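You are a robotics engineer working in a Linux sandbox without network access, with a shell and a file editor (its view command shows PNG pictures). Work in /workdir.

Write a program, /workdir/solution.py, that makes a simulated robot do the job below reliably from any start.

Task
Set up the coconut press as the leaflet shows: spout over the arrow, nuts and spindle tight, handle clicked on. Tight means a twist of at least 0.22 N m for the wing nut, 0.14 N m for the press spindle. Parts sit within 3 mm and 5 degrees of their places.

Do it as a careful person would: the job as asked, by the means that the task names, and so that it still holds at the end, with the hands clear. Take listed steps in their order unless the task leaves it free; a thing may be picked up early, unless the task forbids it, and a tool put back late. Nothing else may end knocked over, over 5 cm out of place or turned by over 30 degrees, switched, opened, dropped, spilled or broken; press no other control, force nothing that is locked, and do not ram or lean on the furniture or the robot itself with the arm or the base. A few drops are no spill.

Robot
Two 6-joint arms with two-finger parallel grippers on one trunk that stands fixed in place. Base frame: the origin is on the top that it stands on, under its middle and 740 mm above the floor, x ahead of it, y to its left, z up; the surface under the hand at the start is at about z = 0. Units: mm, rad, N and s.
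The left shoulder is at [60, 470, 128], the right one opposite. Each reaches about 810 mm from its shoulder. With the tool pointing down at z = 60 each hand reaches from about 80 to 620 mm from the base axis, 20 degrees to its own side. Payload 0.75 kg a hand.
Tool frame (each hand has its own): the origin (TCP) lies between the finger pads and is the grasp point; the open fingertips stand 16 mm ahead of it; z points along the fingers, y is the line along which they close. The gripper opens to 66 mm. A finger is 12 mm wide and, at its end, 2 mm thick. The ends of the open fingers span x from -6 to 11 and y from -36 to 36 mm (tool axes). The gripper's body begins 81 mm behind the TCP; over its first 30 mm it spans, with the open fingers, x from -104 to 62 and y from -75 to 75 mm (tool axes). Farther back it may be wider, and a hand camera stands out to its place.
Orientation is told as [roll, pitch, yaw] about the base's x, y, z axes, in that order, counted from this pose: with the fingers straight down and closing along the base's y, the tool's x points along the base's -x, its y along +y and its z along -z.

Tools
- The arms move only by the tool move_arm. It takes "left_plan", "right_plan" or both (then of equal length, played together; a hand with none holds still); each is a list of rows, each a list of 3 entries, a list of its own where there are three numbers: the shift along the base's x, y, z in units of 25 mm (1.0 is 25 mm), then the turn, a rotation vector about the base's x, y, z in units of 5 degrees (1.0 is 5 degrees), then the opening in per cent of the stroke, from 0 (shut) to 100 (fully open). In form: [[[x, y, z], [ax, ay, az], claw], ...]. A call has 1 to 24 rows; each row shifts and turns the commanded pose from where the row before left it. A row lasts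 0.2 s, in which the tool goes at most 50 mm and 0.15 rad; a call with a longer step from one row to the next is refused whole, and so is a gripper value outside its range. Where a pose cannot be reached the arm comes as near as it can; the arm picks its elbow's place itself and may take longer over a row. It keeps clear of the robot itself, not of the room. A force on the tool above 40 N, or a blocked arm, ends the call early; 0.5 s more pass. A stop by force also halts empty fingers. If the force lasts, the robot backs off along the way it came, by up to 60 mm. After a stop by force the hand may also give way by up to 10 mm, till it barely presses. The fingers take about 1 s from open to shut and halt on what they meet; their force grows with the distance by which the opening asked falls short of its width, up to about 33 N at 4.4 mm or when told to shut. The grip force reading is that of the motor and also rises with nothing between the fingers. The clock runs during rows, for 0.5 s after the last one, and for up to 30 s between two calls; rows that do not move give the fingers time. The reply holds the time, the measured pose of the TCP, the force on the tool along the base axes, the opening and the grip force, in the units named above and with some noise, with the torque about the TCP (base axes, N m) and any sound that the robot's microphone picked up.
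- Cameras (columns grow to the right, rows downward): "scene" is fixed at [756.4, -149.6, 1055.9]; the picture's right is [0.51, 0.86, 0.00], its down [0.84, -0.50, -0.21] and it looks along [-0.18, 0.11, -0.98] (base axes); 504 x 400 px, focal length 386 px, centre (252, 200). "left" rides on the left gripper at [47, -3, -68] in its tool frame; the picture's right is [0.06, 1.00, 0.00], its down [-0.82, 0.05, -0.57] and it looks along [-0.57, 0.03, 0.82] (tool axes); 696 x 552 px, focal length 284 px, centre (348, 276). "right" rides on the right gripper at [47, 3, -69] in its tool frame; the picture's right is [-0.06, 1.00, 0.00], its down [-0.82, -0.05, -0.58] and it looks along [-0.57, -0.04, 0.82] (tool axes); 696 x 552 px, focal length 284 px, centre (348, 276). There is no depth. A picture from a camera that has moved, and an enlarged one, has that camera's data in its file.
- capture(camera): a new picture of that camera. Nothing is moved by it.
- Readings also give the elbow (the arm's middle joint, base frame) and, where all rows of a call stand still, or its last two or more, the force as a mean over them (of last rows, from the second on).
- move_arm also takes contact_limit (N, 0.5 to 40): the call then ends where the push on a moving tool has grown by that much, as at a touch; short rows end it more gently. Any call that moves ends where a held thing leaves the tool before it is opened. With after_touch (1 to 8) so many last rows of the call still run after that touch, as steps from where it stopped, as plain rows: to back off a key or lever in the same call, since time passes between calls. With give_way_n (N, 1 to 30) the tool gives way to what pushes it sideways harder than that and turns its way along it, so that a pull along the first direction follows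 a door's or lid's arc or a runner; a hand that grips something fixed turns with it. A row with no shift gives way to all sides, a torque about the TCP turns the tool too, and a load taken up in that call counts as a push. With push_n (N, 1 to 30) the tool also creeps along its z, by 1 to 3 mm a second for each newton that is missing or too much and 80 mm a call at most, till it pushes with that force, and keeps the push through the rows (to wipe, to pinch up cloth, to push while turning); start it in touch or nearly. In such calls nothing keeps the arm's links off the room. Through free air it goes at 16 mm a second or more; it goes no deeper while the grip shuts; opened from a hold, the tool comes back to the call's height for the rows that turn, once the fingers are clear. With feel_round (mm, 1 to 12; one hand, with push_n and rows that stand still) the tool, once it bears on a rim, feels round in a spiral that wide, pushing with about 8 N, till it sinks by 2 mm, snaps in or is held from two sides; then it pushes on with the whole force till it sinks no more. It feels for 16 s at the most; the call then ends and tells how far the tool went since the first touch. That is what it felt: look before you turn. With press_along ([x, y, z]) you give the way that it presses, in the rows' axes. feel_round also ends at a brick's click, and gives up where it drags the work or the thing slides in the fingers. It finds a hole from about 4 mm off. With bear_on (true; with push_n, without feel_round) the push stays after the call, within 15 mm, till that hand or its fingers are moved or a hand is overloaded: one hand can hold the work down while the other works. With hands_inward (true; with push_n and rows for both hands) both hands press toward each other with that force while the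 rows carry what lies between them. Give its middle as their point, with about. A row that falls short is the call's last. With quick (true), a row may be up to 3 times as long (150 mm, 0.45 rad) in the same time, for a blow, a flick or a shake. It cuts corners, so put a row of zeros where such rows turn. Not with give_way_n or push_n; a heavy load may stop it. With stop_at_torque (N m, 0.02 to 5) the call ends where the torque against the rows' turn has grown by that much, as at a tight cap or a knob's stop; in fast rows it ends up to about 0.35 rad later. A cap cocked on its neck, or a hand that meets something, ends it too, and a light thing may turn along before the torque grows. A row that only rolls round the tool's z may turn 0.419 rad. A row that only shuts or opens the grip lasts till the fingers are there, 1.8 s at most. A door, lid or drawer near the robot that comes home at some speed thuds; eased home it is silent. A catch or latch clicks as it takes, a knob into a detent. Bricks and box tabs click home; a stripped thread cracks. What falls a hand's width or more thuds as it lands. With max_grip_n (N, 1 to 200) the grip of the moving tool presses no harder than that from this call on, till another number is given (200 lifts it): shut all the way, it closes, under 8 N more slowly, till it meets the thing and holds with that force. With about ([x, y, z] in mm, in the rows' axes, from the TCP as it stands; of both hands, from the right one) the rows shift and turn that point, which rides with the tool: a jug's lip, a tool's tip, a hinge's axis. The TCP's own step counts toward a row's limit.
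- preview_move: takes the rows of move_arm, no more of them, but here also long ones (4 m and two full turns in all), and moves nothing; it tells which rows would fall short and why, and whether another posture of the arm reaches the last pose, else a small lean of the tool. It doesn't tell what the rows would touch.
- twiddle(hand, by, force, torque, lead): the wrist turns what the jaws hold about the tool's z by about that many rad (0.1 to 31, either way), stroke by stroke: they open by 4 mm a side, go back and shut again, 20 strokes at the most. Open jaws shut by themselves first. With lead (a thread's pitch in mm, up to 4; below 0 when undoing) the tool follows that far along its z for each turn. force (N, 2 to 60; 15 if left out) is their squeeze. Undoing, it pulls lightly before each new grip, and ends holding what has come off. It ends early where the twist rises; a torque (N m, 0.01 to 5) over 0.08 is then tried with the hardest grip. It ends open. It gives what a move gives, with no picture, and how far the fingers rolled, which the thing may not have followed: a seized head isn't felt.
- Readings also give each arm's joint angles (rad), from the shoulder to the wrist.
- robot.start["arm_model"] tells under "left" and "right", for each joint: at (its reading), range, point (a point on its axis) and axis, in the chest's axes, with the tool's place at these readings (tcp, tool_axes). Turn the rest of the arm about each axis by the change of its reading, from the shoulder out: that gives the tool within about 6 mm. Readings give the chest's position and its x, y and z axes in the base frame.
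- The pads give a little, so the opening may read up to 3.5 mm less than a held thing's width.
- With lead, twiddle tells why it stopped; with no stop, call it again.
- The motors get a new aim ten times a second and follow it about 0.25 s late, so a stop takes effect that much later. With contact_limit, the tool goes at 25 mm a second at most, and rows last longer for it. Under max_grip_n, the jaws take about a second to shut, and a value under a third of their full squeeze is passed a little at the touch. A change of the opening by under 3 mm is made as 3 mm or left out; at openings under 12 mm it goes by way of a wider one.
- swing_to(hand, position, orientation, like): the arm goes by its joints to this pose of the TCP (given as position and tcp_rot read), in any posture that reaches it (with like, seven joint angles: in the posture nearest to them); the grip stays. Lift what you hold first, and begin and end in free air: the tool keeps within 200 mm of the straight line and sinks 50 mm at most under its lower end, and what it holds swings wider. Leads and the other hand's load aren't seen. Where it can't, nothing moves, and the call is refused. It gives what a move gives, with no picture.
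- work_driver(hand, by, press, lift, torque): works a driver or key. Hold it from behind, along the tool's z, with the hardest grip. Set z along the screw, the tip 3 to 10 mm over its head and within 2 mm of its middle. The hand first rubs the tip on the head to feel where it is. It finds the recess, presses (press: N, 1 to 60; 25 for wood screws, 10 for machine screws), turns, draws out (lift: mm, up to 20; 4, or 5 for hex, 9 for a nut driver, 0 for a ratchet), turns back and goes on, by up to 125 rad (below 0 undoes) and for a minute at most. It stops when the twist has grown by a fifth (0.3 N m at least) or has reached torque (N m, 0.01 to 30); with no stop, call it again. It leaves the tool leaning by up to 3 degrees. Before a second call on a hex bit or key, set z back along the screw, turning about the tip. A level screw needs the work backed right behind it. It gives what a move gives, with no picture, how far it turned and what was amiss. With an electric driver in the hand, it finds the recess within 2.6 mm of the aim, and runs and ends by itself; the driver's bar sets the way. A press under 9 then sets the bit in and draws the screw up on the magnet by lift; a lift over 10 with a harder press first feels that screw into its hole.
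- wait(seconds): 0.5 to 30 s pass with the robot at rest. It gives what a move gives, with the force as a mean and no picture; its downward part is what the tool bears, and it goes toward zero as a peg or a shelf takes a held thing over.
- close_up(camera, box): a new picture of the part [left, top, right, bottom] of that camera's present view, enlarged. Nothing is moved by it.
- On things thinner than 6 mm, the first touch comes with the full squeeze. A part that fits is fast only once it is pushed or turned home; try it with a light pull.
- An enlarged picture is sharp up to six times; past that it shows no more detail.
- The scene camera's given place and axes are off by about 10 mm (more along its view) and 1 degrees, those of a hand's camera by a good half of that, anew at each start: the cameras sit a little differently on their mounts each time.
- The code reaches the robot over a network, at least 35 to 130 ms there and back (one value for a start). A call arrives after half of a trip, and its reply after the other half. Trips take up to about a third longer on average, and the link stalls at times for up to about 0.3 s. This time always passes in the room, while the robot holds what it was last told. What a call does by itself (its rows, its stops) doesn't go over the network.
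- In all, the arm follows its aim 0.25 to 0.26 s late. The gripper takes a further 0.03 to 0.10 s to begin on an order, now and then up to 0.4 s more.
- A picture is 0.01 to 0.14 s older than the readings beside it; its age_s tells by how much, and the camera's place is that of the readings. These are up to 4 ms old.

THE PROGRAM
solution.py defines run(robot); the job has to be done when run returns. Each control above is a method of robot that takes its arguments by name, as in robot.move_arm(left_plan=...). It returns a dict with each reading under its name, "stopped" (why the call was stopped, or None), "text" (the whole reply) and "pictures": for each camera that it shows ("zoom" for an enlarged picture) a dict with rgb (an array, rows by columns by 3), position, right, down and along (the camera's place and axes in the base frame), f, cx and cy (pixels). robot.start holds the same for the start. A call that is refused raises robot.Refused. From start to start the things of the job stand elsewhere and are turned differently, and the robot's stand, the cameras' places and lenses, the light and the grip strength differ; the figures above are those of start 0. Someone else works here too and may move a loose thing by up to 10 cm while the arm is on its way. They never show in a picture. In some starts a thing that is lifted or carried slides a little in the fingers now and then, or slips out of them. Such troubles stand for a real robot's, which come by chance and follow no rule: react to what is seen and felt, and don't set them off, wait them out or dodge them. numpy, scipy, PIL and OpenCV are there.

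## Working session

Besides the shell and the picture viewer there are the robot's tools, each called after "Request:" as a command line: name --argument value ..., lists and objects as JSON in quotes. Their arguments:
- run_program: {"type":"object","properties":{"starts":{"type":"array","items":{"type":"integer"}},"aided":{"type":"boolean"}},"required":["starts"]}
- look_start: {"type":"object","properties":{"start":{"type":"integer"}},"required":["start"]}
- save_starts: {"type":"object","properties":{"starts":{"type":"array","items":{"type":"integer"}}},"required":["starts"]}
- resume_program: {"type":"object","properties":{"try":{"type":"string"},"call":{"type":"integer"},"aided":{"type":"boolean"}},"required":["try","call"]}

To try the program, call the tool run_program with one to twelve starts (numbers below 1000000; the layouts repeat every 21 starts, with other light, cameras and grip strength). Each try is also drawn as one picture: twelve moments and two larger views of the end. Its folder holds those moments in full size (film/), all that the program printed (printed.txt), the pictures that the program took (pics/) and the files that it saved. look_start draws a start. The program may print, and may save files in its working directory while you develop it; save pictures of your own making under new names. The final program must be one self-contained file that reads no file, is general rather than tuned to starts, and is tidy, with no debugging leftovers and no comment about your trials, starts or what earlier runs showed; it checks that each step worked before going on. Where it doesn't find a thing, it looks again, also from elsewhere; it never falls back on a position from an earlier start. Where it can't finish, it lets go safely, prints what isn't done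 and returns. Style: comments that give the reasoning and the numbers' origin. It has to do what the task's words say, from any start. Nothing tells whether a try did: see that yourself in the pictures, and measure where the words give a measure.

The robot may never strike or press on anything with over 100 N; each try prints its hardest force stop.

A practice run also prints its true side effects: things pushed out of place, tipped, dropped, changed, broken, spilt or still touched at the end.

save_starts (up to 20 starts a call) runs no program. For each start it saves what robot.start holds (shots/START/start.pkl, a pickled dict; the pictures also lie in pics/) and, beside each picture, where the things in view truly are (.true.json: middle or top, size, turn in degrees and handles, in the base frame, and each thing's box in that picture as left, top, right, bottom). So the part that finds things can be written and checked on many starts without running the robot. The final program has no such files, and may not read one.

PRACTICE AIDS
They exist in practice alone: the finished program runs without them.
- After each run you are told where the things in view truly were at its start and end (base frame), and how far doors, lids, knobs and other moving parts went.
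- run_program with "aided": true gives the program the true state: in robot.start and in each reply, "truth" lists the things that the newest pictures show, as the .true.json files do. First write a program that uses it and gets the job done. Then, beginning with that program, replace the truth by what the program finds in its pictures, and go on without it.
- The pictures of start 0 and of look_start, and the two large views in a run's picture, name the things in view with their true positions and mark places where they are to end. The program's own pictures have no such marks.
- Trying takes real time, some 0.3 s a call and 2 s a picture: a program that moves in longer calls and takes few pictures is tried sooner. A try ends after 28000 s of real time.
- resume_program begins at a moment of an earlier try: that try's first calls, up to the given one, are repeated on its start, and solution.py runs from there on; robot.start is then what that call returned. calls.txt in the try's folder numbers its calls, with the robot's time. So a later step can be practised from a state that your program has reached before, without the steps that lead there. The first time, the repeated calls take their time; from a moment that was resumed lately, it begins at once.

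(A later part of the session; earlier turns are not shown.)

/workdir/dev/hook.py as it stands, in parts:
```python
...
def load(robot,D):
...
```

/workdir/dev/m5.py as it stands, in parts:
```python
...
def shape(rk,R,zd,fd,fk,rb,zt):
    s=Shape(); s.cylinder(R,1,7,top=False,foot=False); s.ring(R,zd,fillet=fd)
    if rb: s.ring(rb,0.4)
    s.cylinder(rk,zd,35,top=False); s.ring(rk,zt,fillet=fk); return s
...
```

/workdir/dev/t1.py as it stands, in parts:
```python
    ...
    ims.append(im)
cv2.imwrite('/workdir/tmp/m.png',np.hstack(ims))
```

```bash
cd /workdir && sed -n 590,614p runs/072_start209/calls.txt; cat > solution.py <<'E'
def run(robot):
    s=robot.start
    print(s.get('text'))
E
cat src/g_plan.py
```

```text
590 922.0 s move_arm
591 922.8 s move_arm
592 923.6 s move_arm
593 924.3 s move_arm
594 925.1 s move_arm
595 925.9 s move_arm
596 926.7 s move_arm
597 927.6 s move_arm
598 928.3 s move_arm
599 929.1 s move_arm
600 929.9 s move_arm
601 930.7 s move_arm
602 931.5 s move_arm
603 932.3 s move_arm
604 933.1 s move_arm
605 933.9 s move_arm
606 934.0 s close_up
607 935.4 s move_arm
608 937.2 s move_arm
609 937.2 s close_up
610 939.1 s move_arm
611 942.0 s move_arm
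612 944.3 s move_arm
613 945.1 s swing_to
614 945.9 s swing_to
# ---------------------------------------------------------------- planning

class Room:
    """What one arm has to keep clear of."""

    def __init__(self, bench, arm, moved=None, alone=False):
        """moved: other poses for some things, None for those that are gone. alone: the other arm will give way."""
        poses = {thing: thing.pose() for thing in bench.things if thing.found and thing is not arm.held}
        self.arm, self.solids = arm, [(t.shape, T) for t, T in (poses | (moved or {})).items() if T is not None]
        if not alone:
            self.solids += [solid for other in bench.arms if other is not arm for solid in other.solids()]
        # A plan keeps some 4 mm of reach and of room in hand for how the thing comes to sit in the fingers.
        self.least_slack, self.least_room = (.07, 3.) if arm.held else (.15, 7.)

    def distance(self, shape, T):
        return min(apart(shape, T, *solid) for solid in self.solids)

    def clearance(self, q, gap=None, loaded=False):
        """The room round the arm. The fingers are known best, so they get 6 mm for free; the links lose 5."""
        solids = self.arm.solids(q, gap)
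        if loaded:
            solids.append((self.arm.held.shape, solids[0][1] @ self.arm.held.place))
        return min(min(self.distance(shape, T), apply(T, shape.skin)[:, 2].min()) + bonus
                   for (shape, T), bonus in zip(solids, (6, 0, -5, -5, 6)))

    def strain(self, poses):
        """A cost for being near the end of the reach or of a joint in these poses; inf beyond them."""
        angles = [self.arm.angles(T) for T in poses]
        slack = min(self.arm.slack(q) for q in angles)
        return 3 * max(.5 - slack, 0) + .1 * abs(angles[0][5]) if slack > self.least_slack else np.inf

    def best(self, choices, gap, limit=np.inf):
        """Of the choices (cost, poses of the tool, anything) the cheapest that the arm can do, or None."""
        ranked = sorted(((cost + self.strain(poses), k) for k, (cost, poses, _) in enumerate(choices)))
        best = None
        for cost, k in ranked:
            if cost >= limit:
                break
            room = np.inf
            for T in choices[k][1]:
                room = min(room, self.clearance(self.arm.angles(T), gap)) if room > self.least_room else room
            cost += .1 * max(15 - room, 0)
            if room > self.least_room and cost < limit:
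                limit, best = cost, (cost, choices[k][2])
        return best

    def route(self, goal):
        """Up, across and down to the goal, as low as leaves 22 mm: three paths of readings."""
        arm, start, routes = self.arm, self.arm.pose(), []
        loaded = arm.held is not None
        ends = [(T[:3, 3], self.clearance(arm.angles(T), loaded=loaded)) for T in (start, goal)]
        for z in range(int(min(start[2, 3], goal[2, 3])), 380, 25):
            a, b = (T if z <= T[2, 3] else arm.raised(T, z) for T in (start, goal))
            qa, qb = arm.angles(a), arm.angles(b)
            legs = [arm.straight(a), list(np.linspace(qa, qb, 2 + int(np.abs(qb - qa).max() / .06))[1:]),
                    arm.straight(goal, b)]
            if min(arm.slack(q) for q in legs[0][1:] + legs[1] + legs[2]) < -.05:
                continue
            spare = np.inf
            for q in legs[0] + legs[1] + legs[2]:
                at = arm.pose_at(q)[:3, 3]
                # Near its ends the way can't have more room than they have.
                wanted = min(22., *(room - 2 + .1 * norm(at - p) for p, room in ends))
                spare = min(spare, self.clearance(q, loaded=loaded) - wanted)
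                if spare < -12:
                    break
            routes.append((spare, legs))
            if spare >= 0:
                break
        spare, legs = max(routes, key=lambda r: r[0], default=(-np.inf, None))
        if spare < -12:
            raise Trouble(f'the {arm.side} arm finds no free way')
        return legs


class Hold:
    """The ways to grip a thing.

    point: what comes between the pads, depth mm behind the fingers' ends. width: the thing's
    thickness there. play: how much wider the fingers come. closing: the turns about the point's
    vertical, with 0 for closing along y. round_by: the turns of all that about the thing's axis.
    Each grasp has a cost and the tool's pose on the thing as it is taken and as it is carried.
    """

    def __init__(self, point, depth, width, play, closing=(0,), round_by=(0,), leans=(-20, 40), sideways=(0,),
                 force=200):
        def grasp(a, b, lean, side):
            # The lower finger keeps its height, and the pads' middle lies 3 mm along the tool's x.
            T = (spin(2, a * DEG) @ shift(*point) @ shift(z=width / 3 * abs(side * DEG)) @ spin(2, b * DEG)
                 @ spin(0, side * DEG) @ pointing(0, lean * DEG) @ shift(-3, 0, depth - 16))
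            tips = apply(T, finger_shape(self.opening).skin)[:, 2].min()
            return shift(z=max(1.8 - tips, 0)) @ T  # clear of what the thing stands on

        self.width, self.opening, self.force = width, min(width + play, OPEN), force
        # A lean to the side costs most: the pads meet the faces askew and tip the thing till they lie flat.
        self.grasps = sorted(
            ((abs(lean) / (40 if lean > 0 else 25) + abs(side) / 6, grasp(a, b, lean, side), grasp(a, b, lean, 0))
             for a in round_by for b in closing for lean in range(leans[0], leans[1] + 1, 10 if round_by[1:] else 5)
             for side in {*sideways, *np.negative(sideways)}), key=lambda g: g[0])


HOLDS = {
    'pan': Hold((50.7, 0, 19), 7, 2.7, 15, (90, -90), [a for a in range(0, 360, 15) if abs(a - 270) > 20],
                sideways=(0, 5, 10)),
    'basket': Hold((34.5, 0, 61), 9, 3, 15, (90, -90), leans=(-40, 50), sideways=(0, 5, 10)),
    # Soft food keeps a dent from about 7 N on.
    'bundle': Hold((0, 0, 45), 5, 57, 15, leans=(0, 60), force=5),
    'plate': Hold((0, 0, 26), 10, 22.2, 18, leans=(0, 50)),
    'beam': Hold((0, 0, 11), 6, 30, 16, sideways=(0, 4, 8, 12, 16, 20)),
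    'wing nut': Hold((0, 0, 17), 8, 38, 14, (90,), leans=(-50, 60)),  # by the ends of its wings
    'spindle': Hold((0, 0, 66), 7, 31.5, 16, round_by=(0, 30, 60), leans=(-50, 60)),  # its collar has 12 lobes
    'handle': Hold((0, 0, 10), 5, 24, 16),
}


def twins(period):
    """The turns about its z that leave a thing as it is."""
    return [spin(2, a) for a in np.arange(0, 2 * np.pi - .01, period or 15 * DEG)]


def lifted(T, *heights):
    return [shift(z=z) @ T for z in heights]


class Thread:
    """pitch in mm, tight in N m. To run it down the fingers grip at the height grip.

    lock: the height, turn and gap at which they bear on it without relying on friction.
    """

    def __init__(self, pitch, tight, stroke, grip, lock):
        self.pitch, self.tight, self.stroke, self.grip, self.lock = pitch, tight, stroke, grip, lock


class Seat:
    """A thing's place, in the frame of the first of the marks: the things that show where it is.

    Heights count from the final one. mouth: where the thing enters. rise: where it is clear of the
    posts. release: where the fingers let go. within: the tilt, yaw (deg) and offset (mm) that still
    enter. way: 'slide' it in, 'feel' for the hole, or 'drop' it the last bit.
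    """

    def __init__(self, marks, place, period, mouth, rise, within, release=0., way='slide', thread=None):
        self.marks, self.place, self.period, self.mouth, self.rise = marks, place, period, mouth, rise
        self.within, self.release, self.way, self.thread = (*within, 1.5), release, way, thread
        self.parent = marks[0] if marks else None

    def pose(self):
        return self.parent.pose() @ self.place if self.parent else self.place

    def goals(self):
        return [self.pose() @ S for S in twins(self.period)]

    def miss(self, thing):
        """How the thing stands against its place: tilt and yaw (deg), offset of its middle and height (mm)."""
        T = inv(self.pose()) @ thing.pose()
        middle = apply(T, (0, 0, thing.shape.bounds[1][2] / 2))
        return tilt_of(T) / DEG, wrap(yaw_of(T), self.period) / DEG if self.period else 0., norm(middle[:2]), T[2, 3]


def lift_of(thing, T):
    """How far a thing is lifted straight from the pose T."""
    if thing.at_seat(T[:3, 3]):
        return thing.seat.rise - (T - thing.seat.pose())[2, 3]
    return SPINDLE_SUNK + 11 if thing.name == 'spindle' else 20


def plan_transfer(bench, thing, start, seat):
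    """The arm, the grasp and its number with which to take the thing from the pose start to the seat, or None."""
    hold, lift, limit, plan = HOLDS[thing.name], lift_of(thing, start), np.inf, None
    for arm in bench.arms:
        here, there = Room(bench, arm, {thing: start}, alone=True), Room(bench, arm, {thing: None}, alone=True)
        for number, (cost, taken, carried) in enumerate(hold.grasps):
            if cost >= limit:
                break
            cost += .5 * thing.grasps_tried.count((arm.side, number))  # what failed once may fail again
            takes = [(cost, lifted(start @ S @ taken, 0, lift), S @ taken) for S in twins(thing.period)]
            puts = [(0., lifted(goal @ carried, seat.release, seat.rise), None) for goal in seat.goals()]
            least = min(there.strain(poses) for _, poses, _ in puts)
            take = least < np.inf and here.best(takes, hold.opening, limit - least)
            put = take and there.best(puts, hold.width + 10, limit - take[0])
            if put:
                limit, plan = take[0] + put[0], (arm, take[1], number)
    return plan


def free_places(bench, thing, near):
    """Seats on the table, the board or the rack with room all round the thing, the nearest first."""
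    if thing is bench.spindle:  # it would not stand on its nose
        yield Seat([bench.rack], shift(60, 60, RACK_TOP - SPINDLE_SUNK), 0, SPINDLE_SUNK, 35, (1., 10., .6))
        return
    others = [t for t in bench.things if t.found and t is not thing]
    grid = sorted(itertools.product(range(300, 561, 20), range(-440, 441, 40)), key=lambda spot: norm(spot - near))
    # Between the posts only a few grips on the pan have room, so it may have to be turned to offer one.
    yaws = range(90, 450, 30 if thing is bench.pan else 360)
    for (x, y), yaw in itertools.product(grid, yaws):
        T = bench.resting(thing, x, y, yaw * DEG)[0]
        on = [slab for slab in (bench.board, bench.rack)
              if (np.abs(apply(inv(slab.pose()) @ T, thing.shape.skin)[:, :2]) < (125, 145)).all()]
        if all(apart(thing.shape, T, t.shape, t.pose()) > (15 if t in (bench.base, bench.board, bench.rack) else 30)
               for t in others if t not in on):
            yield Seat([], T, thing.period, 0, 25, (2., 10., 4.))


def beyond_reach(thing):
    """What no hand can get at may not be the thing at all, so the search is to go on elsewhere."""
    thing.found = False
    thing.mimics.append(thing.pose())
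    return Trouble(f'the {thing.name} is out of reach')


def plan_stopover(bench, thing):
    """Where no single grip serves both ends: a place on the way, with the plan to get there.

    If none offers a grip for all the rest of the way, the nearest is taken, and a second one follows.
    """
    near, stops = (thing.pose()[:2, 3] + 2 * thing.seat.pose()[:2, 3]) / 3, []
    for place in itertools.islice(free_places(bench, thing, near), 60):
        plan = plan_transfer(bench, thing, thing.pose(), place)
        if plan:
            stops.append((place, plan))
            if plan_transfer(bench, thing, place.pose(), thing.seat):
                return stops[-1]
    if not stops:
        raise beyond_reach(thing)
    return stops[0]
```

Request:
resume_program --try "072_start209" --call 612

```text
start 209: the program ran to its end; ended at 944 s after 0 calls; force stops 0; side effects: none; picture: runs/073_start209/film.png
truly, at the start (base frame, mm): coconut press base middle [528.0, 74.0, 80.0], turned 89.0 degrees; drip pan middle [657.0, -171.0, 23.0], turned 115.0 degrees; pierced basket middle [437.0, -335.0, 45.0], turned 147.0 degrees; grated coconut bundle middle [445.0, -175.0, 38.0], turned 90.0 degrees; pressing plate middle [611.0, -353.0, 28.0], turned -13.0 degrees; cross beam middle [631.0, 313.0, 41.0], turned 89.0 degrees; wing nut middle [550.0, 250.0, 40.0], turned 89.0 degrees; wing nut middle [551.0, 325.0, 40.0], turned 89.0 degrees; press spindle middle [473.0, 396.0, 49.0], turned 89.0 degrees; red press handle middle [451.0, 287.0, 37.0], turned 89.0 degrees; coconut press leaflet middle [174.0, 28.0, 133.0], turned 93.0 degrees; press parts board middle [530.0, -235.0, 5.0], turned 90.0 degrees; press parts rack middle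 [532.0, 335.0, 15.0], turned 89.0 degrees
truly, at the end (base frame, mm): coconut press base middle [341.0, 26.0, 80.0], turned 92.0 degrees; drip pan middle [356.0, 28.0, 31.0], turned 94.0 degrees; pierced basket middle [342.0, 27.0, 57.0], turned -105.0 degrees; grated coconut bundle middle [342.0, 25.0, 50.0], turned 94.0 degrees; pressing plate middle [342.0, 26.0, 95.0], turned 49.0 degrees; cross beam middle [342.0, 27.0, 145.0], turned 92.0 degrees; wing nut middle [338.0, 98.0, 162.0], turned 15.0 degrees; wing nut middle [344.0, -46.0, 162.0], turned 3.0 degrees; press spindle middle [342.0, 27.0, 170.0], turned 56.0 degrees; red press handle middle [451.0, 287.0, 37.0], turned 89.0 degrees; coconut press leaflet middle [173.0, 28.0, 133.0], turned 93.0 degrees; press parts board middle [530.0, -235.0, 5.0], turned 90.0 degrees
time: 944.3
left_position: [271.5, 136.1, 383.1]
left_tcp_rot: [-0.051, -0.044, -0.641]
left_ft_force: [3.7, -4.4, 4.6]
left_torque: [-0.01, 0.05, -0.07]
left_finger_gap: 40.9
left_finger_force: 0.1
left_joint angles: [0.99, 0.314, 0.0, 0.583, 0.042, 2.187, 0.372]
left_elbow: [142.1, 344.9, 395.1]
left hand out of reach, approached as far as the arm can: row 9 (row 9: joint 5 at its end (1 is at the shoulder); short by 6.0 mm and 0.07 rad)
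right_position: [300.4, -502.2, 256.6]
right_tcp_rot: [-0.052, 0.012, 0.017]
right_ft_force: [-0.5, 0.4, -0.7]
right_torque: [-0.04, -0.02, -0.02]
right_finger_gap: 46.9
right_finger_force: 0.0
right_joint angles: [-0.089, -0.377, 0.0, 1.857, -0.054, 1.669, -0.112]
right_elbow: [4.9, -465.1, 429.2]
left joints allow a turn about the tool's z of: [3.316, -2.618]
chest position: [0.0, 0.0, 128.0]
chest axes: [[1.0, 0.0, 0.0], [0.0, 1.0, 0.0], [0.0, 0.0, 1.0]]
```

```bash
cd /workdir && cat src/d_filter.py | sed -n 85,154p; python - <<'E'
import pickle,glob
s=pickle.load(open(glob.glob('/workdir/shots/*/start.pkl')[0],'rb'))
for j in s['arm_model']['left']['joints'] if 'joints' in s['arm_model']['left'] else []: print(j)
print(s['arm_model']['left'].keys())
E
grep -c "OUT OF REACH" runs/0[67]*/printed.txt | grep -v ":0"
```

```text
class Thing(Body):
    """period: the turn about its z after which it looks the same; 0 for a round thing.

    falls: the ways to lie from which one hand can set it up again, as turns (deg) about its x and its z.
    """

    def __init__(self, known, name, shape, period, *falls):
        super().__init__(known, None, np.eye(4), np.zeros((6, 6)))
        self.name, self.shape, self.period, self.falls = name, shape, period, falls
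        self.found, self.seat, self.grasps_tried, self.mimics = False, None, [], []

    def at_seat(self, point):
        return self.seat is not None and norm(self.seat.pose()[:2, 3] - point[:2]) < 15

    def skin(self):
        return apply(self.pose(), self.shape.skin)


class Linkage:
    """An arm's six joints, each of which truly stands at its reading plus an unknown offset.

    The angles are counted so that the tool's axes are Rz(a) Ry(b + c) Rz(d) Ry(e) Rz(f), with
    the elbow up and e above 0.
    """

    def __init__(self, known, parent, model, chest):
        points = np.array(model['point']) + chest
        tcp = np.array(model['tcp']) + chest
        self.parent, self.shoulder = parent, points[1]
        self.lengths = norm([points[3] - points[1], points[5] - points[3], tcp - points[5]], axis=1)
        self.q = self.angles(frame(np.array(model['tool_axes']).T, tcp))
        # The waist and the rolls have ranges that are the same both ways, so their signs don't matter.
        joints = [0, 1, 3, 4, 5, 6]
        zero = (self.q - np.array(model['at'])[joints]) * [0, 1, 1, 0, 1, 0]
        self.limits = np.array(model['range'])[joints] + zero[:, None]
        self.offsets = np.zeros(6)
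        self.slot = known.add(self, np.diag(np.square(np.array([1., 1.2, 1.5, 3.5, 3.5, 3.5]) * DEG)))

    def frames(self, q):
        upper, fore, hand = self.lengths
        frames = [frame(None, self.shoulder)]
        for axis, angle, length in zip((2, 1, 1, 2, 1, 2), q, (0, 0, upper, fore, 0, 0)):
            frames.append(frames[-1] @ shift(z=length) @ spin(axis, angle))
        return frames[1:] + [frames[-1] @ shift(z=hand)]

    def tool(self, q):
        return self.frames(q)[-1]

    def angles(self, T):
        """The joint angles for a pose of the tool; out of reach the elbow comes out straight."""
        upper, fore, hand = self.lengths
        x, y, z = T[:3, 3] - hand * T[:3, 2] - self.shoulder
        a = np.arctan2(y, x)
        c = np.arccos(np.clip((x * x + y * y + z * z - upper ** 2 - fore ** 2) / (2 * upper * fore), -1, 1))
        b = np.arctan2(np.hypot(x, y), z) - np.arctan2(fore * np.sin(c), upper + fore * np.cos(c))
        M = (spin(2, a) @ spin(1, b + c)).T[:3, :3] @ T[:3, :3]
        return np.array([a, b, c, np.arctan2(M[1, 2], M[0, 2]), tilt_of(M), np.arctan2(M[2, 1], -M[2, 0])])

    def pose(self):
        return self.parent.pose() @ self.tool(self.q + self.offsets)

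    def twists(self):
        stand = self.parent.pose()
        return np.array([adjoint(stand @ F)[:, axis]
                         for F, axis in zip(self.frames(self.q + self.offsets), (2, 1, 1, 2, 1, 2))]).T

    def nudge(self, x):
        self.offsets = self.offsets + x


dict_keys(['at', 'range', 'point', 'axis', 'slides', 'tcp', 'tool_axes'])
runs/061_start44/printed.txt:25
runs/064_start48/printed.txt:1
runs/066_start66/printed.txt:1
```

```bash
cd /workdir && ls runs/072_start206/pics | grep png | tr '\n' ' '; cat dev/bs.py; for r in 069 070 071; do python dev/bs.py $r; done
```

```text
000_left.png 000_right.png 000_scene.png 006_zoom.png 007_zoom.png 008_zoom.png 009_zoom.png 010_zoom.png 011_zoom.png 012_zoom.png 017_left.png 022_left.png 029_left.png 040_right.png 047_right.png 053_right.png 067_zoom.png 069_zoom.png 095_zoom.png 096_zoom.png 104_zoom.png 105_zoom.png 111_zoom.png 114_zoom.png 121_zoom.png 126_zoom.png 130_zoom.png 141_zoom.png 144_zoom.png 149_zoom.png 154_zoom.png 157_zoom.png 161_zoom.png 167_zoom.png 171_zoom.png 190_zoom.png 194_zoom.png 201_zoom.png 203_zoom.png 213_zoom.png 217_zoom.png 221_zoom.png 224_zoom.png 226_zoom.png 231_zoom.png 238_zoom.png 252_zoom.png 276_zoom.png 297_zoom.png 324_zoom.png 329_zoom.png 333_zoom.png 339_zoom.png 344_zoom.png 347_zoom.png 364_zoom.png 367_zoom.png 374_zoom.png 378_zoom.png 384_zoom.png 389_zoom.png 394_zoom.png 395_zoom.png 400_zoom.png 401_zoom.png 404_zoom.png 410_zoom.png 413_zoom.png 418_zoom.png 422_zoom.png 425_zoom.png 438_zoom.png 441_zoom.png 449_zoom.png 456_zoom.png 472_zoom.png 494_zoom.png 516_zoom.png 524_zoom.png 541_zoom.png 547_zoom.png 550_zoom.png 554_zoom.png 558_zoom.png 562_zoom.png 569_zoom.png 572_zoom.png 577_zoom.png 583_zoom.png 588_zoom.png 597_zoom.png 613_zoom.png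 633_zoom.png 639_zoom.png 655_zoom.png 660_zoom.png 664_zoom.png 669_zoom.png 674_zoom.png 677_zoom.png 697_zoom.png 700_zoom.png 704_zoom.png 715_zoom.png 720_zoom.png 734_zoom.png 756_zoom.png 784_zoom.png 805_zoom.png 816_zoom.png 832_zoom.png 837_zoom.png 841_zoom.png 845_zoom.png 849_zoom.png 852_zoom.png 863_zoom.png 866_zoom.png 871_zoom.png 885_zoom.png 886_zoom.png import pickle,glob,re,sys,numpy as np
for d in sorted(sum([glob.glob(f'/workdir/runs/{r}_*') for r in sys.argv[1:]],[])):
    t=open(d+'/printed.txt').read(); m=re.search(r'== 3bundle done at call (\d+)',t)
    if not m: continue
    n=int(m[1]); fs=sorted(glob.glob(d+'/p0*.pkl')+glob.glob(d+'/p1*.pkl')); out=[]
    for f in [f for f in fs if int(f[-8:-4])>=n]:
        tr={x['name']:np.array(x['centre'][:2]) for x in pickle.load(open(f,'rb'))['truth']}
        if all(k in tr for k in('grated coconut bundle','pierced basket','coconut press base')):
            out.append(np.r_[tr['grated coconut bundle']-tr['coconut press base'],tr['grated coconut bundle']-tr['pierced basket']].astype(int))
    est=re.search(r'centred .*off ([\d.]+) .*xy (\[.*?\])',t)
    print(d[-11:],'drags',t.count('   drag ['),'est',est[1],out[0],out[-1],'max %.1f'%max(np.hypot(*out[-1][:2]),np.hypot(*out[-1][2:])))
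069_start72 drags 4 est 0.7 [-1 -1 -2  0] [-1 -1 -2 -1] max 2.2
069_start74 drags 1 est 1.0 [1 1 0 0] [2 1 2 0] max 2.2
069_start75 drags 0 est 0.5 [0 0 1 0] [ 0  0  1 -1] max 1.4
069_start76 drags 3 est 0.9 [ 1 -1  1 -1] [ 1 -1  0 -1] max 1.4
069_start77 drags 1 est 0.8 [1 0 0 0] [ 1  0  1 -1] max 1.4
069_start79 drags 5 est 0.7 [ 1 -2  0  0] [ 1 -2  1 -1] max 2.2
069_start80 drags 3 est 1.3 [ 1 -1  1  0] [ 1 -1  1  0] max 1.4
069_start81 drags 1 est 1.0 [ 0 -1  1 -1] [ 0 -1  1 -1] max 1.4
069_start82 drags 5 est 0.6 [ 0  0 -1  0] [ 0  0 -1  0] max 1.0
069_start84 drags 3 est 1.1 [-2  0 -2  0] [-2  0 -3 -1] max 3.2
069_start85 drags 4 est 0.8 [-1  0  1  2] [-1  0 -1  1] max 1.4
069_start87 drags 4 est 0.7 [1 1 2 0] [ 1  0  2 -1] max 2.2
0_start1001 drags 5 est 0.1 [0 0 0 0] [0 0 0 0] max 0.0
0_start1003 drags 1 est 0.5 [0 0 0 0] [ 0 -1  0 -1] max 1.0
0_start1004 drags 5 est 0.3 [0 1 0 1] [0 1 0 0] max 1.0
0_start1005 drags 1 est 1.3 [ 2 -1  1  0] [ 2 -1  2  0] max 2.2
0_start1006 drags 1 est 0.7 [-1  0 -1  0] [-1  0 -1  0] max 1.0
0_start1008 drags 2 est 0.7 [0 1 0 0] [-1  1 -1  0] max 1.4
0_start1009 drags 1 est 0.2 [1 0 1 1] [1 0 1 1] max 1.4
0_start1010 drags 2 est 0.4 [ 1  0  1 -1] [ 0  0  1 -1] max 1.4
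0_start1011 drags 2 est 1.0 [0 1 0 1] [ 0  1 -1  0] max 1.0
0_start1012 drags 5 est 1.0 [2 0 2 0] [2 0 2 0] max 2.0
0_start1013 drags 1 est 1.1 [-1  2  0  1] [0 2 1 1] max 2.0
1_start1002 drags 2 est 0.5 [ 0 -1 -1 -1] [ 1 -1  0  0] max 1.4
1_start1014 drags 3 est 1.0 [ 1  0  0 -1] [1 0 0 0] max 1.0
1_start1015 drags 4 est 0.4 [-1 -1 -1 -2] [-1 -1 -2 -1] max 2.2
1_start1016 drags 2 est 1.2 [0 1 0 0] [0 1 0 1] max 1.0
1_start1017 drags 4 est 1.0 [ 1 -1  1 -1] [ 1 -1  1 -1] max 1.4
1_start1018 drags 2 est 0.8 [-1  1  0  1] [-1  1  0  0] max 1.4
1_start1019 drags 2 est 0.6 [0 0 0 0] [ 0 -1  0 -2] max 2.0
1_start1020 drags 2 est 0.9 [ 1  0  1 -1] [1 1 2 0] max 2.0
1_start1021 drags 4 est 0.6 [1 1 1 0] [1 1 1 0] max 1.4
1_start1023 drags 2 est 0.5 [1 0 0 0] [1 0 0 1] max 1.0
1_start1032 drags 6 est 1.1 [-2  0  0  1] [-2  0 -1  0] max 2.0
1_start1044 drags 3 est 0.9 [ 1 -1  1 -1] [ 1 -1  1  0] max 1.4
```

```bash
cd /workdir && python - <<'E'
import cv2,numpy as np
ns=[226,231,238,252,276,297,324,329,333,339,344,347,364,367,374,378]
ims=[]
for n in ns:
    im=cv2.imread(f'runs/072_start206/pics/{n:03d}_zoom.png'); s=380/max(im.shape[:2]); im=cv2.resize(im,None,fx=s,fy=s,interpolation=cv2.INTER_AREA)
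    c=np.zeros((380,380,3),np.uint8); c[:im.shape[0],:im.shape[1]]=im; cv2.putText(c,str(n),(4,20),0,.7,(0,255,255),2); ims.append(c)
cv2.imwrite('tmp/m.png',np.vstack([np.hstack(ims[i:i+4]) for i in range(0,16,4)]))
import pickle,glob
s=pickle.load(open(glob.glob('/workdir/shots/*/start.pkl')[0],'rb'))
print(s['arm_model']['left']['range'])
E
```

```text
[[-3.05433, 3.05433], [-1.81514, 1.22173], [0.0, 0.0], [0.03491, 3.10669], [-3.05433, 3.05433], [-1.8326, 2.19911], [-3.05433, 3.05433]]
```

View /workdir/tmp/m.png

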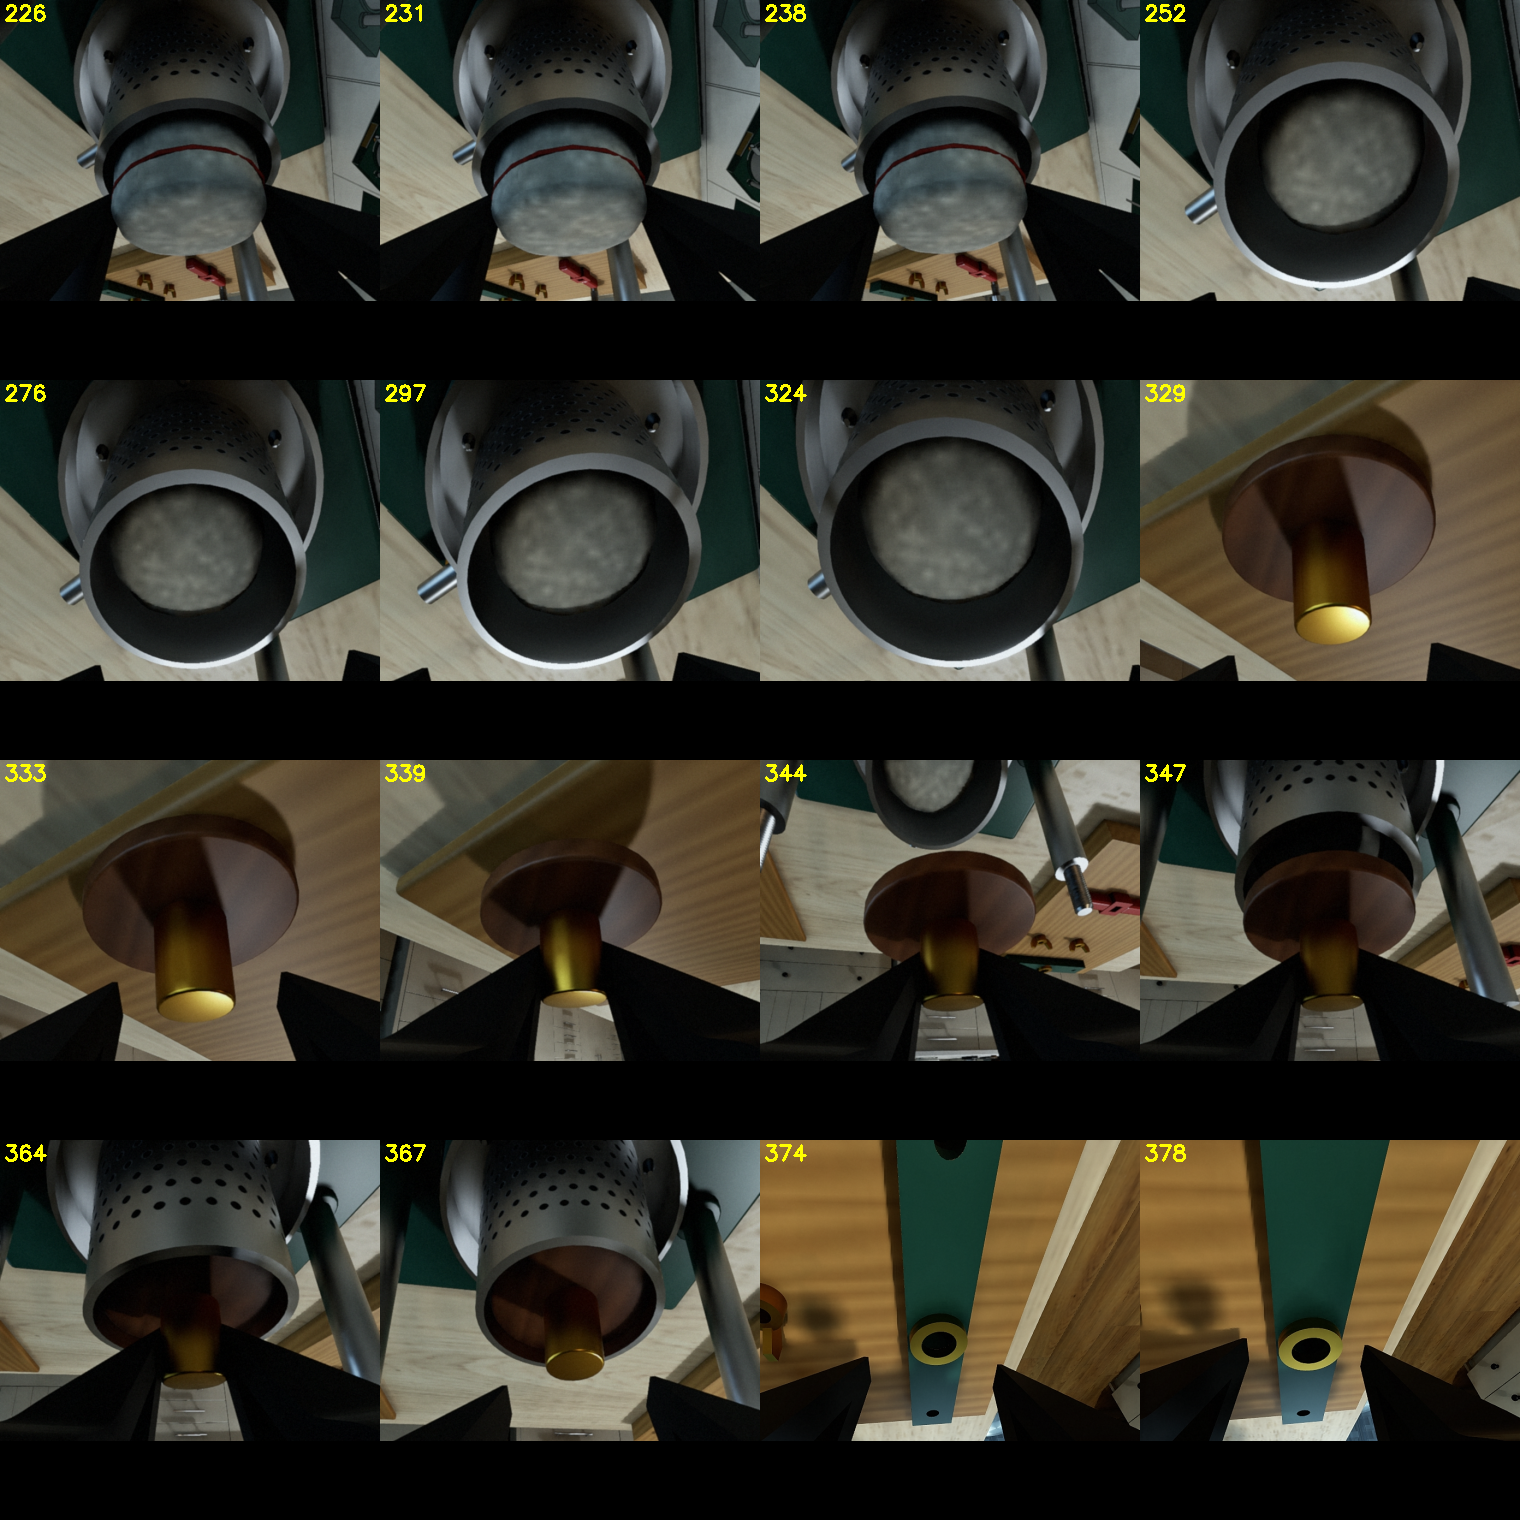

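```bash
cd /workdir && python - <<'E'
import os
P=sorted(int(f[:3]) for f in os.listdir('runs/072_start206/pics') if f.endswith('png') and not f.startswith('000'))
C=[l.split() for l in open('runs/072_start206/calls.txt')]
C=[c for c in C if c[-1] in('close_up','capture')]
print(len(P),len(C))
print([(p,int(c[0])) for p,c in zip(P,C) if p>290])
E
```

```text
118 118
[(297, 263), (324, 289), (329, 294), (333, 298), (339, 303), (344, 308), (347, 311), (364, 327), (367, 330), (374, 337), (378, 340), (384, 346), (389, 351), (394, 356), (395, 357), (400, 361), (401, 362), (404, 365), (410, 371), (413, 374), (418, 378), (422, 382), (425, 385), (438, 398), (441, 401), (449, 408), (456, 415), (472, 430), (494, 451), (516, 472), (524, 480), (541, 496), (547, 502), (550, 505), (554, 509), (558, 512), (562, 516), (569, 523), (572, 526), (577, 531), (583, 537), (588, 542), (597, 550), (613, 566), (633, 585), (639, 591), (655, 606), (660, 611), (664, 615), (669, 620), (674, 625), (677, 628), (697, 647), (700, 650), (704, 654), (715, 665), (720, 670), (734, 684), (756, 705), (784, 732), (805, 753), (816, 764), (832, 779), (837, 784), (841, 788), (845, 792), (849, 796), (852, 799), (863, 810), (866, 813), (871, 818), (885, 831), (886, 832)]
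```

Request:
resume_program --try "072_start206" --call 289

```text
start 206: the program ran to its end; ended at 445 s after 0 calls; force stops 0; side effects: none; picture: runs/074_start206/film.png
truly, at the start (base frame, mm): coconut press base middle [513.0, 69.0, 80.0], turned 95.0 degrees; drip pan middle [662.0, -174.0, 23.0], turned 104.0 degrees; pierced basket middle [420.0, -343.0, 45.0], turned 87.0 degrees; grated coconut bundle middle [510.0, -338.0, 38.0], turned -42.0 degrees; pressing plate middle [619.0, -348.0, 28.0], turned 43.0 degrees; cross beam middle [658.0, 334.0, 41.0], turned 91.0 degrees; wing nut middle [578.0, 268.0, 40.0], turned 91.0 degrees; wing nut middle [577.0, 343.0, 40.0], turned 91.0 degrees; press spindle middle [497.0, 412.0, 49.0], turned 91.0 degrees; red press handle middle [478.0, 302.0, 37.0], turned 91.0 degrees; coconut press leaflet middle [202.0, 80.0, 133.0], turned 91.0 degrees; press parts board middle [543.0, -245.0, 5.0], turned 88.0 degrees; press parts rack middle [557.0, 353.0, 15.0], turned 91.0 degrees
truly, at the end (base frame, mm): coconut press base middle [370.0, 33.0, 80.0], turned 91.0 degrees; drip pan middle [385.0, 34.0, 31.0], turned 91.0 degrees; pierced basket middle [370.0, 34.0, 57.0], turned 42.0 degrees; grated coconut bundle middle [368.0, 30.0, 50.0], turned -44.0 degrees; pressing plate middle [619.0, -348.0, 28.0], turned 43.0 degrees; cross beam middle [658.0, 334.0, 41.0], turned 91.0 degrees; wing nut middle [578.0, 268.0, 40.0], turned 91.0 degrees; wing nut middle [577.0, 343.0, 40.0], turned 91.0 degrees; press spindle middle [497.0, 412.0, 49.0], turned 91.0 degrees; red press handle middle [478.0, 302.0, 37.0], turned 91.0 degrees; coconut press leaflet middle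 [202.0, 80.0, 133.0], turned 91.0 degrees; press parts board middle [543.0, -245.0, 5.0], turned 88.0 degrees; press parts rack middle [557.0, 353.0, 15.0], turned 91.0 degrees
2.28 times; it has an f, cx and cy of its own
```

Request:
resume_program --try "072_start206" --call 753

```text
start 206: the program ran to its end; ended at 1110 s after 0 calls; force stops 0; side effects: none; picture: runs/075_start206/film.png
truly, at the start (base frame, mm): coconut press base middle [513.0, 69.0, 80.0], turned 95.0 degrees; drip pan middle [662.0, -174.0, 23.0], turned 104.0 degrees; pierced basket middle [420.0, -343.0, 45.0], turned 87.0 degrees; grated coconut bundle middle [510.0, -338.0, 38.0], turned -42.0 degrees; pressing plate middle [619.0, -348.0, 28.0], turned 43.0 degrees; cross beam middle [658.0, 334.0, 41.0], turned 91.0 degrees; wing nut middle [578.0, 268.0, 40.0], turned 91.0 degrees; wing nut middle [577.0, 343.0, 40.0], turned 91.0 degrees; press spindle middle [497.0, 412.0, 49.0], turned 91.0 degrees; red press handle middle [478.0, 302.0, 37.0], turned 91.0 degrees; coconut press leaflet middle [202.0, 80.0, 133.0], turned 91.0 degrees; press parts board middle [543.0, -245.0, 5.0], turned 88.0 degrees; press parts rack middle [557.0, 353.0, 15.0], turned 91.0 degrees
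truly, at the end (base frame, mm): coconut press base middle [371.0, 33.0, 80.0], turned 91.0 degrees; drip pan middle [385.0, 34.0, 31.0], turned 91.0 degrees; pierced basket middle [370.0, 34.0, 57.0], turned 42.0 degrees; grated coconut bundle middle [368.0, 30.0, 50.0], turned -44.0 degrees; pressing plate middle [371.0, 35.0, 95.0], turned -4.0 degrees; cross beam middle [371.0, 33.0, 145.0], turned 91.0 degrees; wing nut middle [372.0, -39.0, 162.0], turned -26.0 degrees; wing nut middle [369.0, 105.0, 162.0], turned 22.0 degrees; press spindle middle [371.0, 33.0, 158.0], turned 78.0 degrees; red press handle middle [478.0, 302.0, 37.0], turned 91.0 degrees; coconut press leaflet middle [202.0, 80.0, 133.0], turned 91.0 degrees; press parts board middle [543.0, -245.0, 5.0], turned 88.0 degrees; press parts rack middle [557.0, 353.0, 15.0], turned 91.0 degrees
1.80 times; it has an f, cx and cy of its own
```

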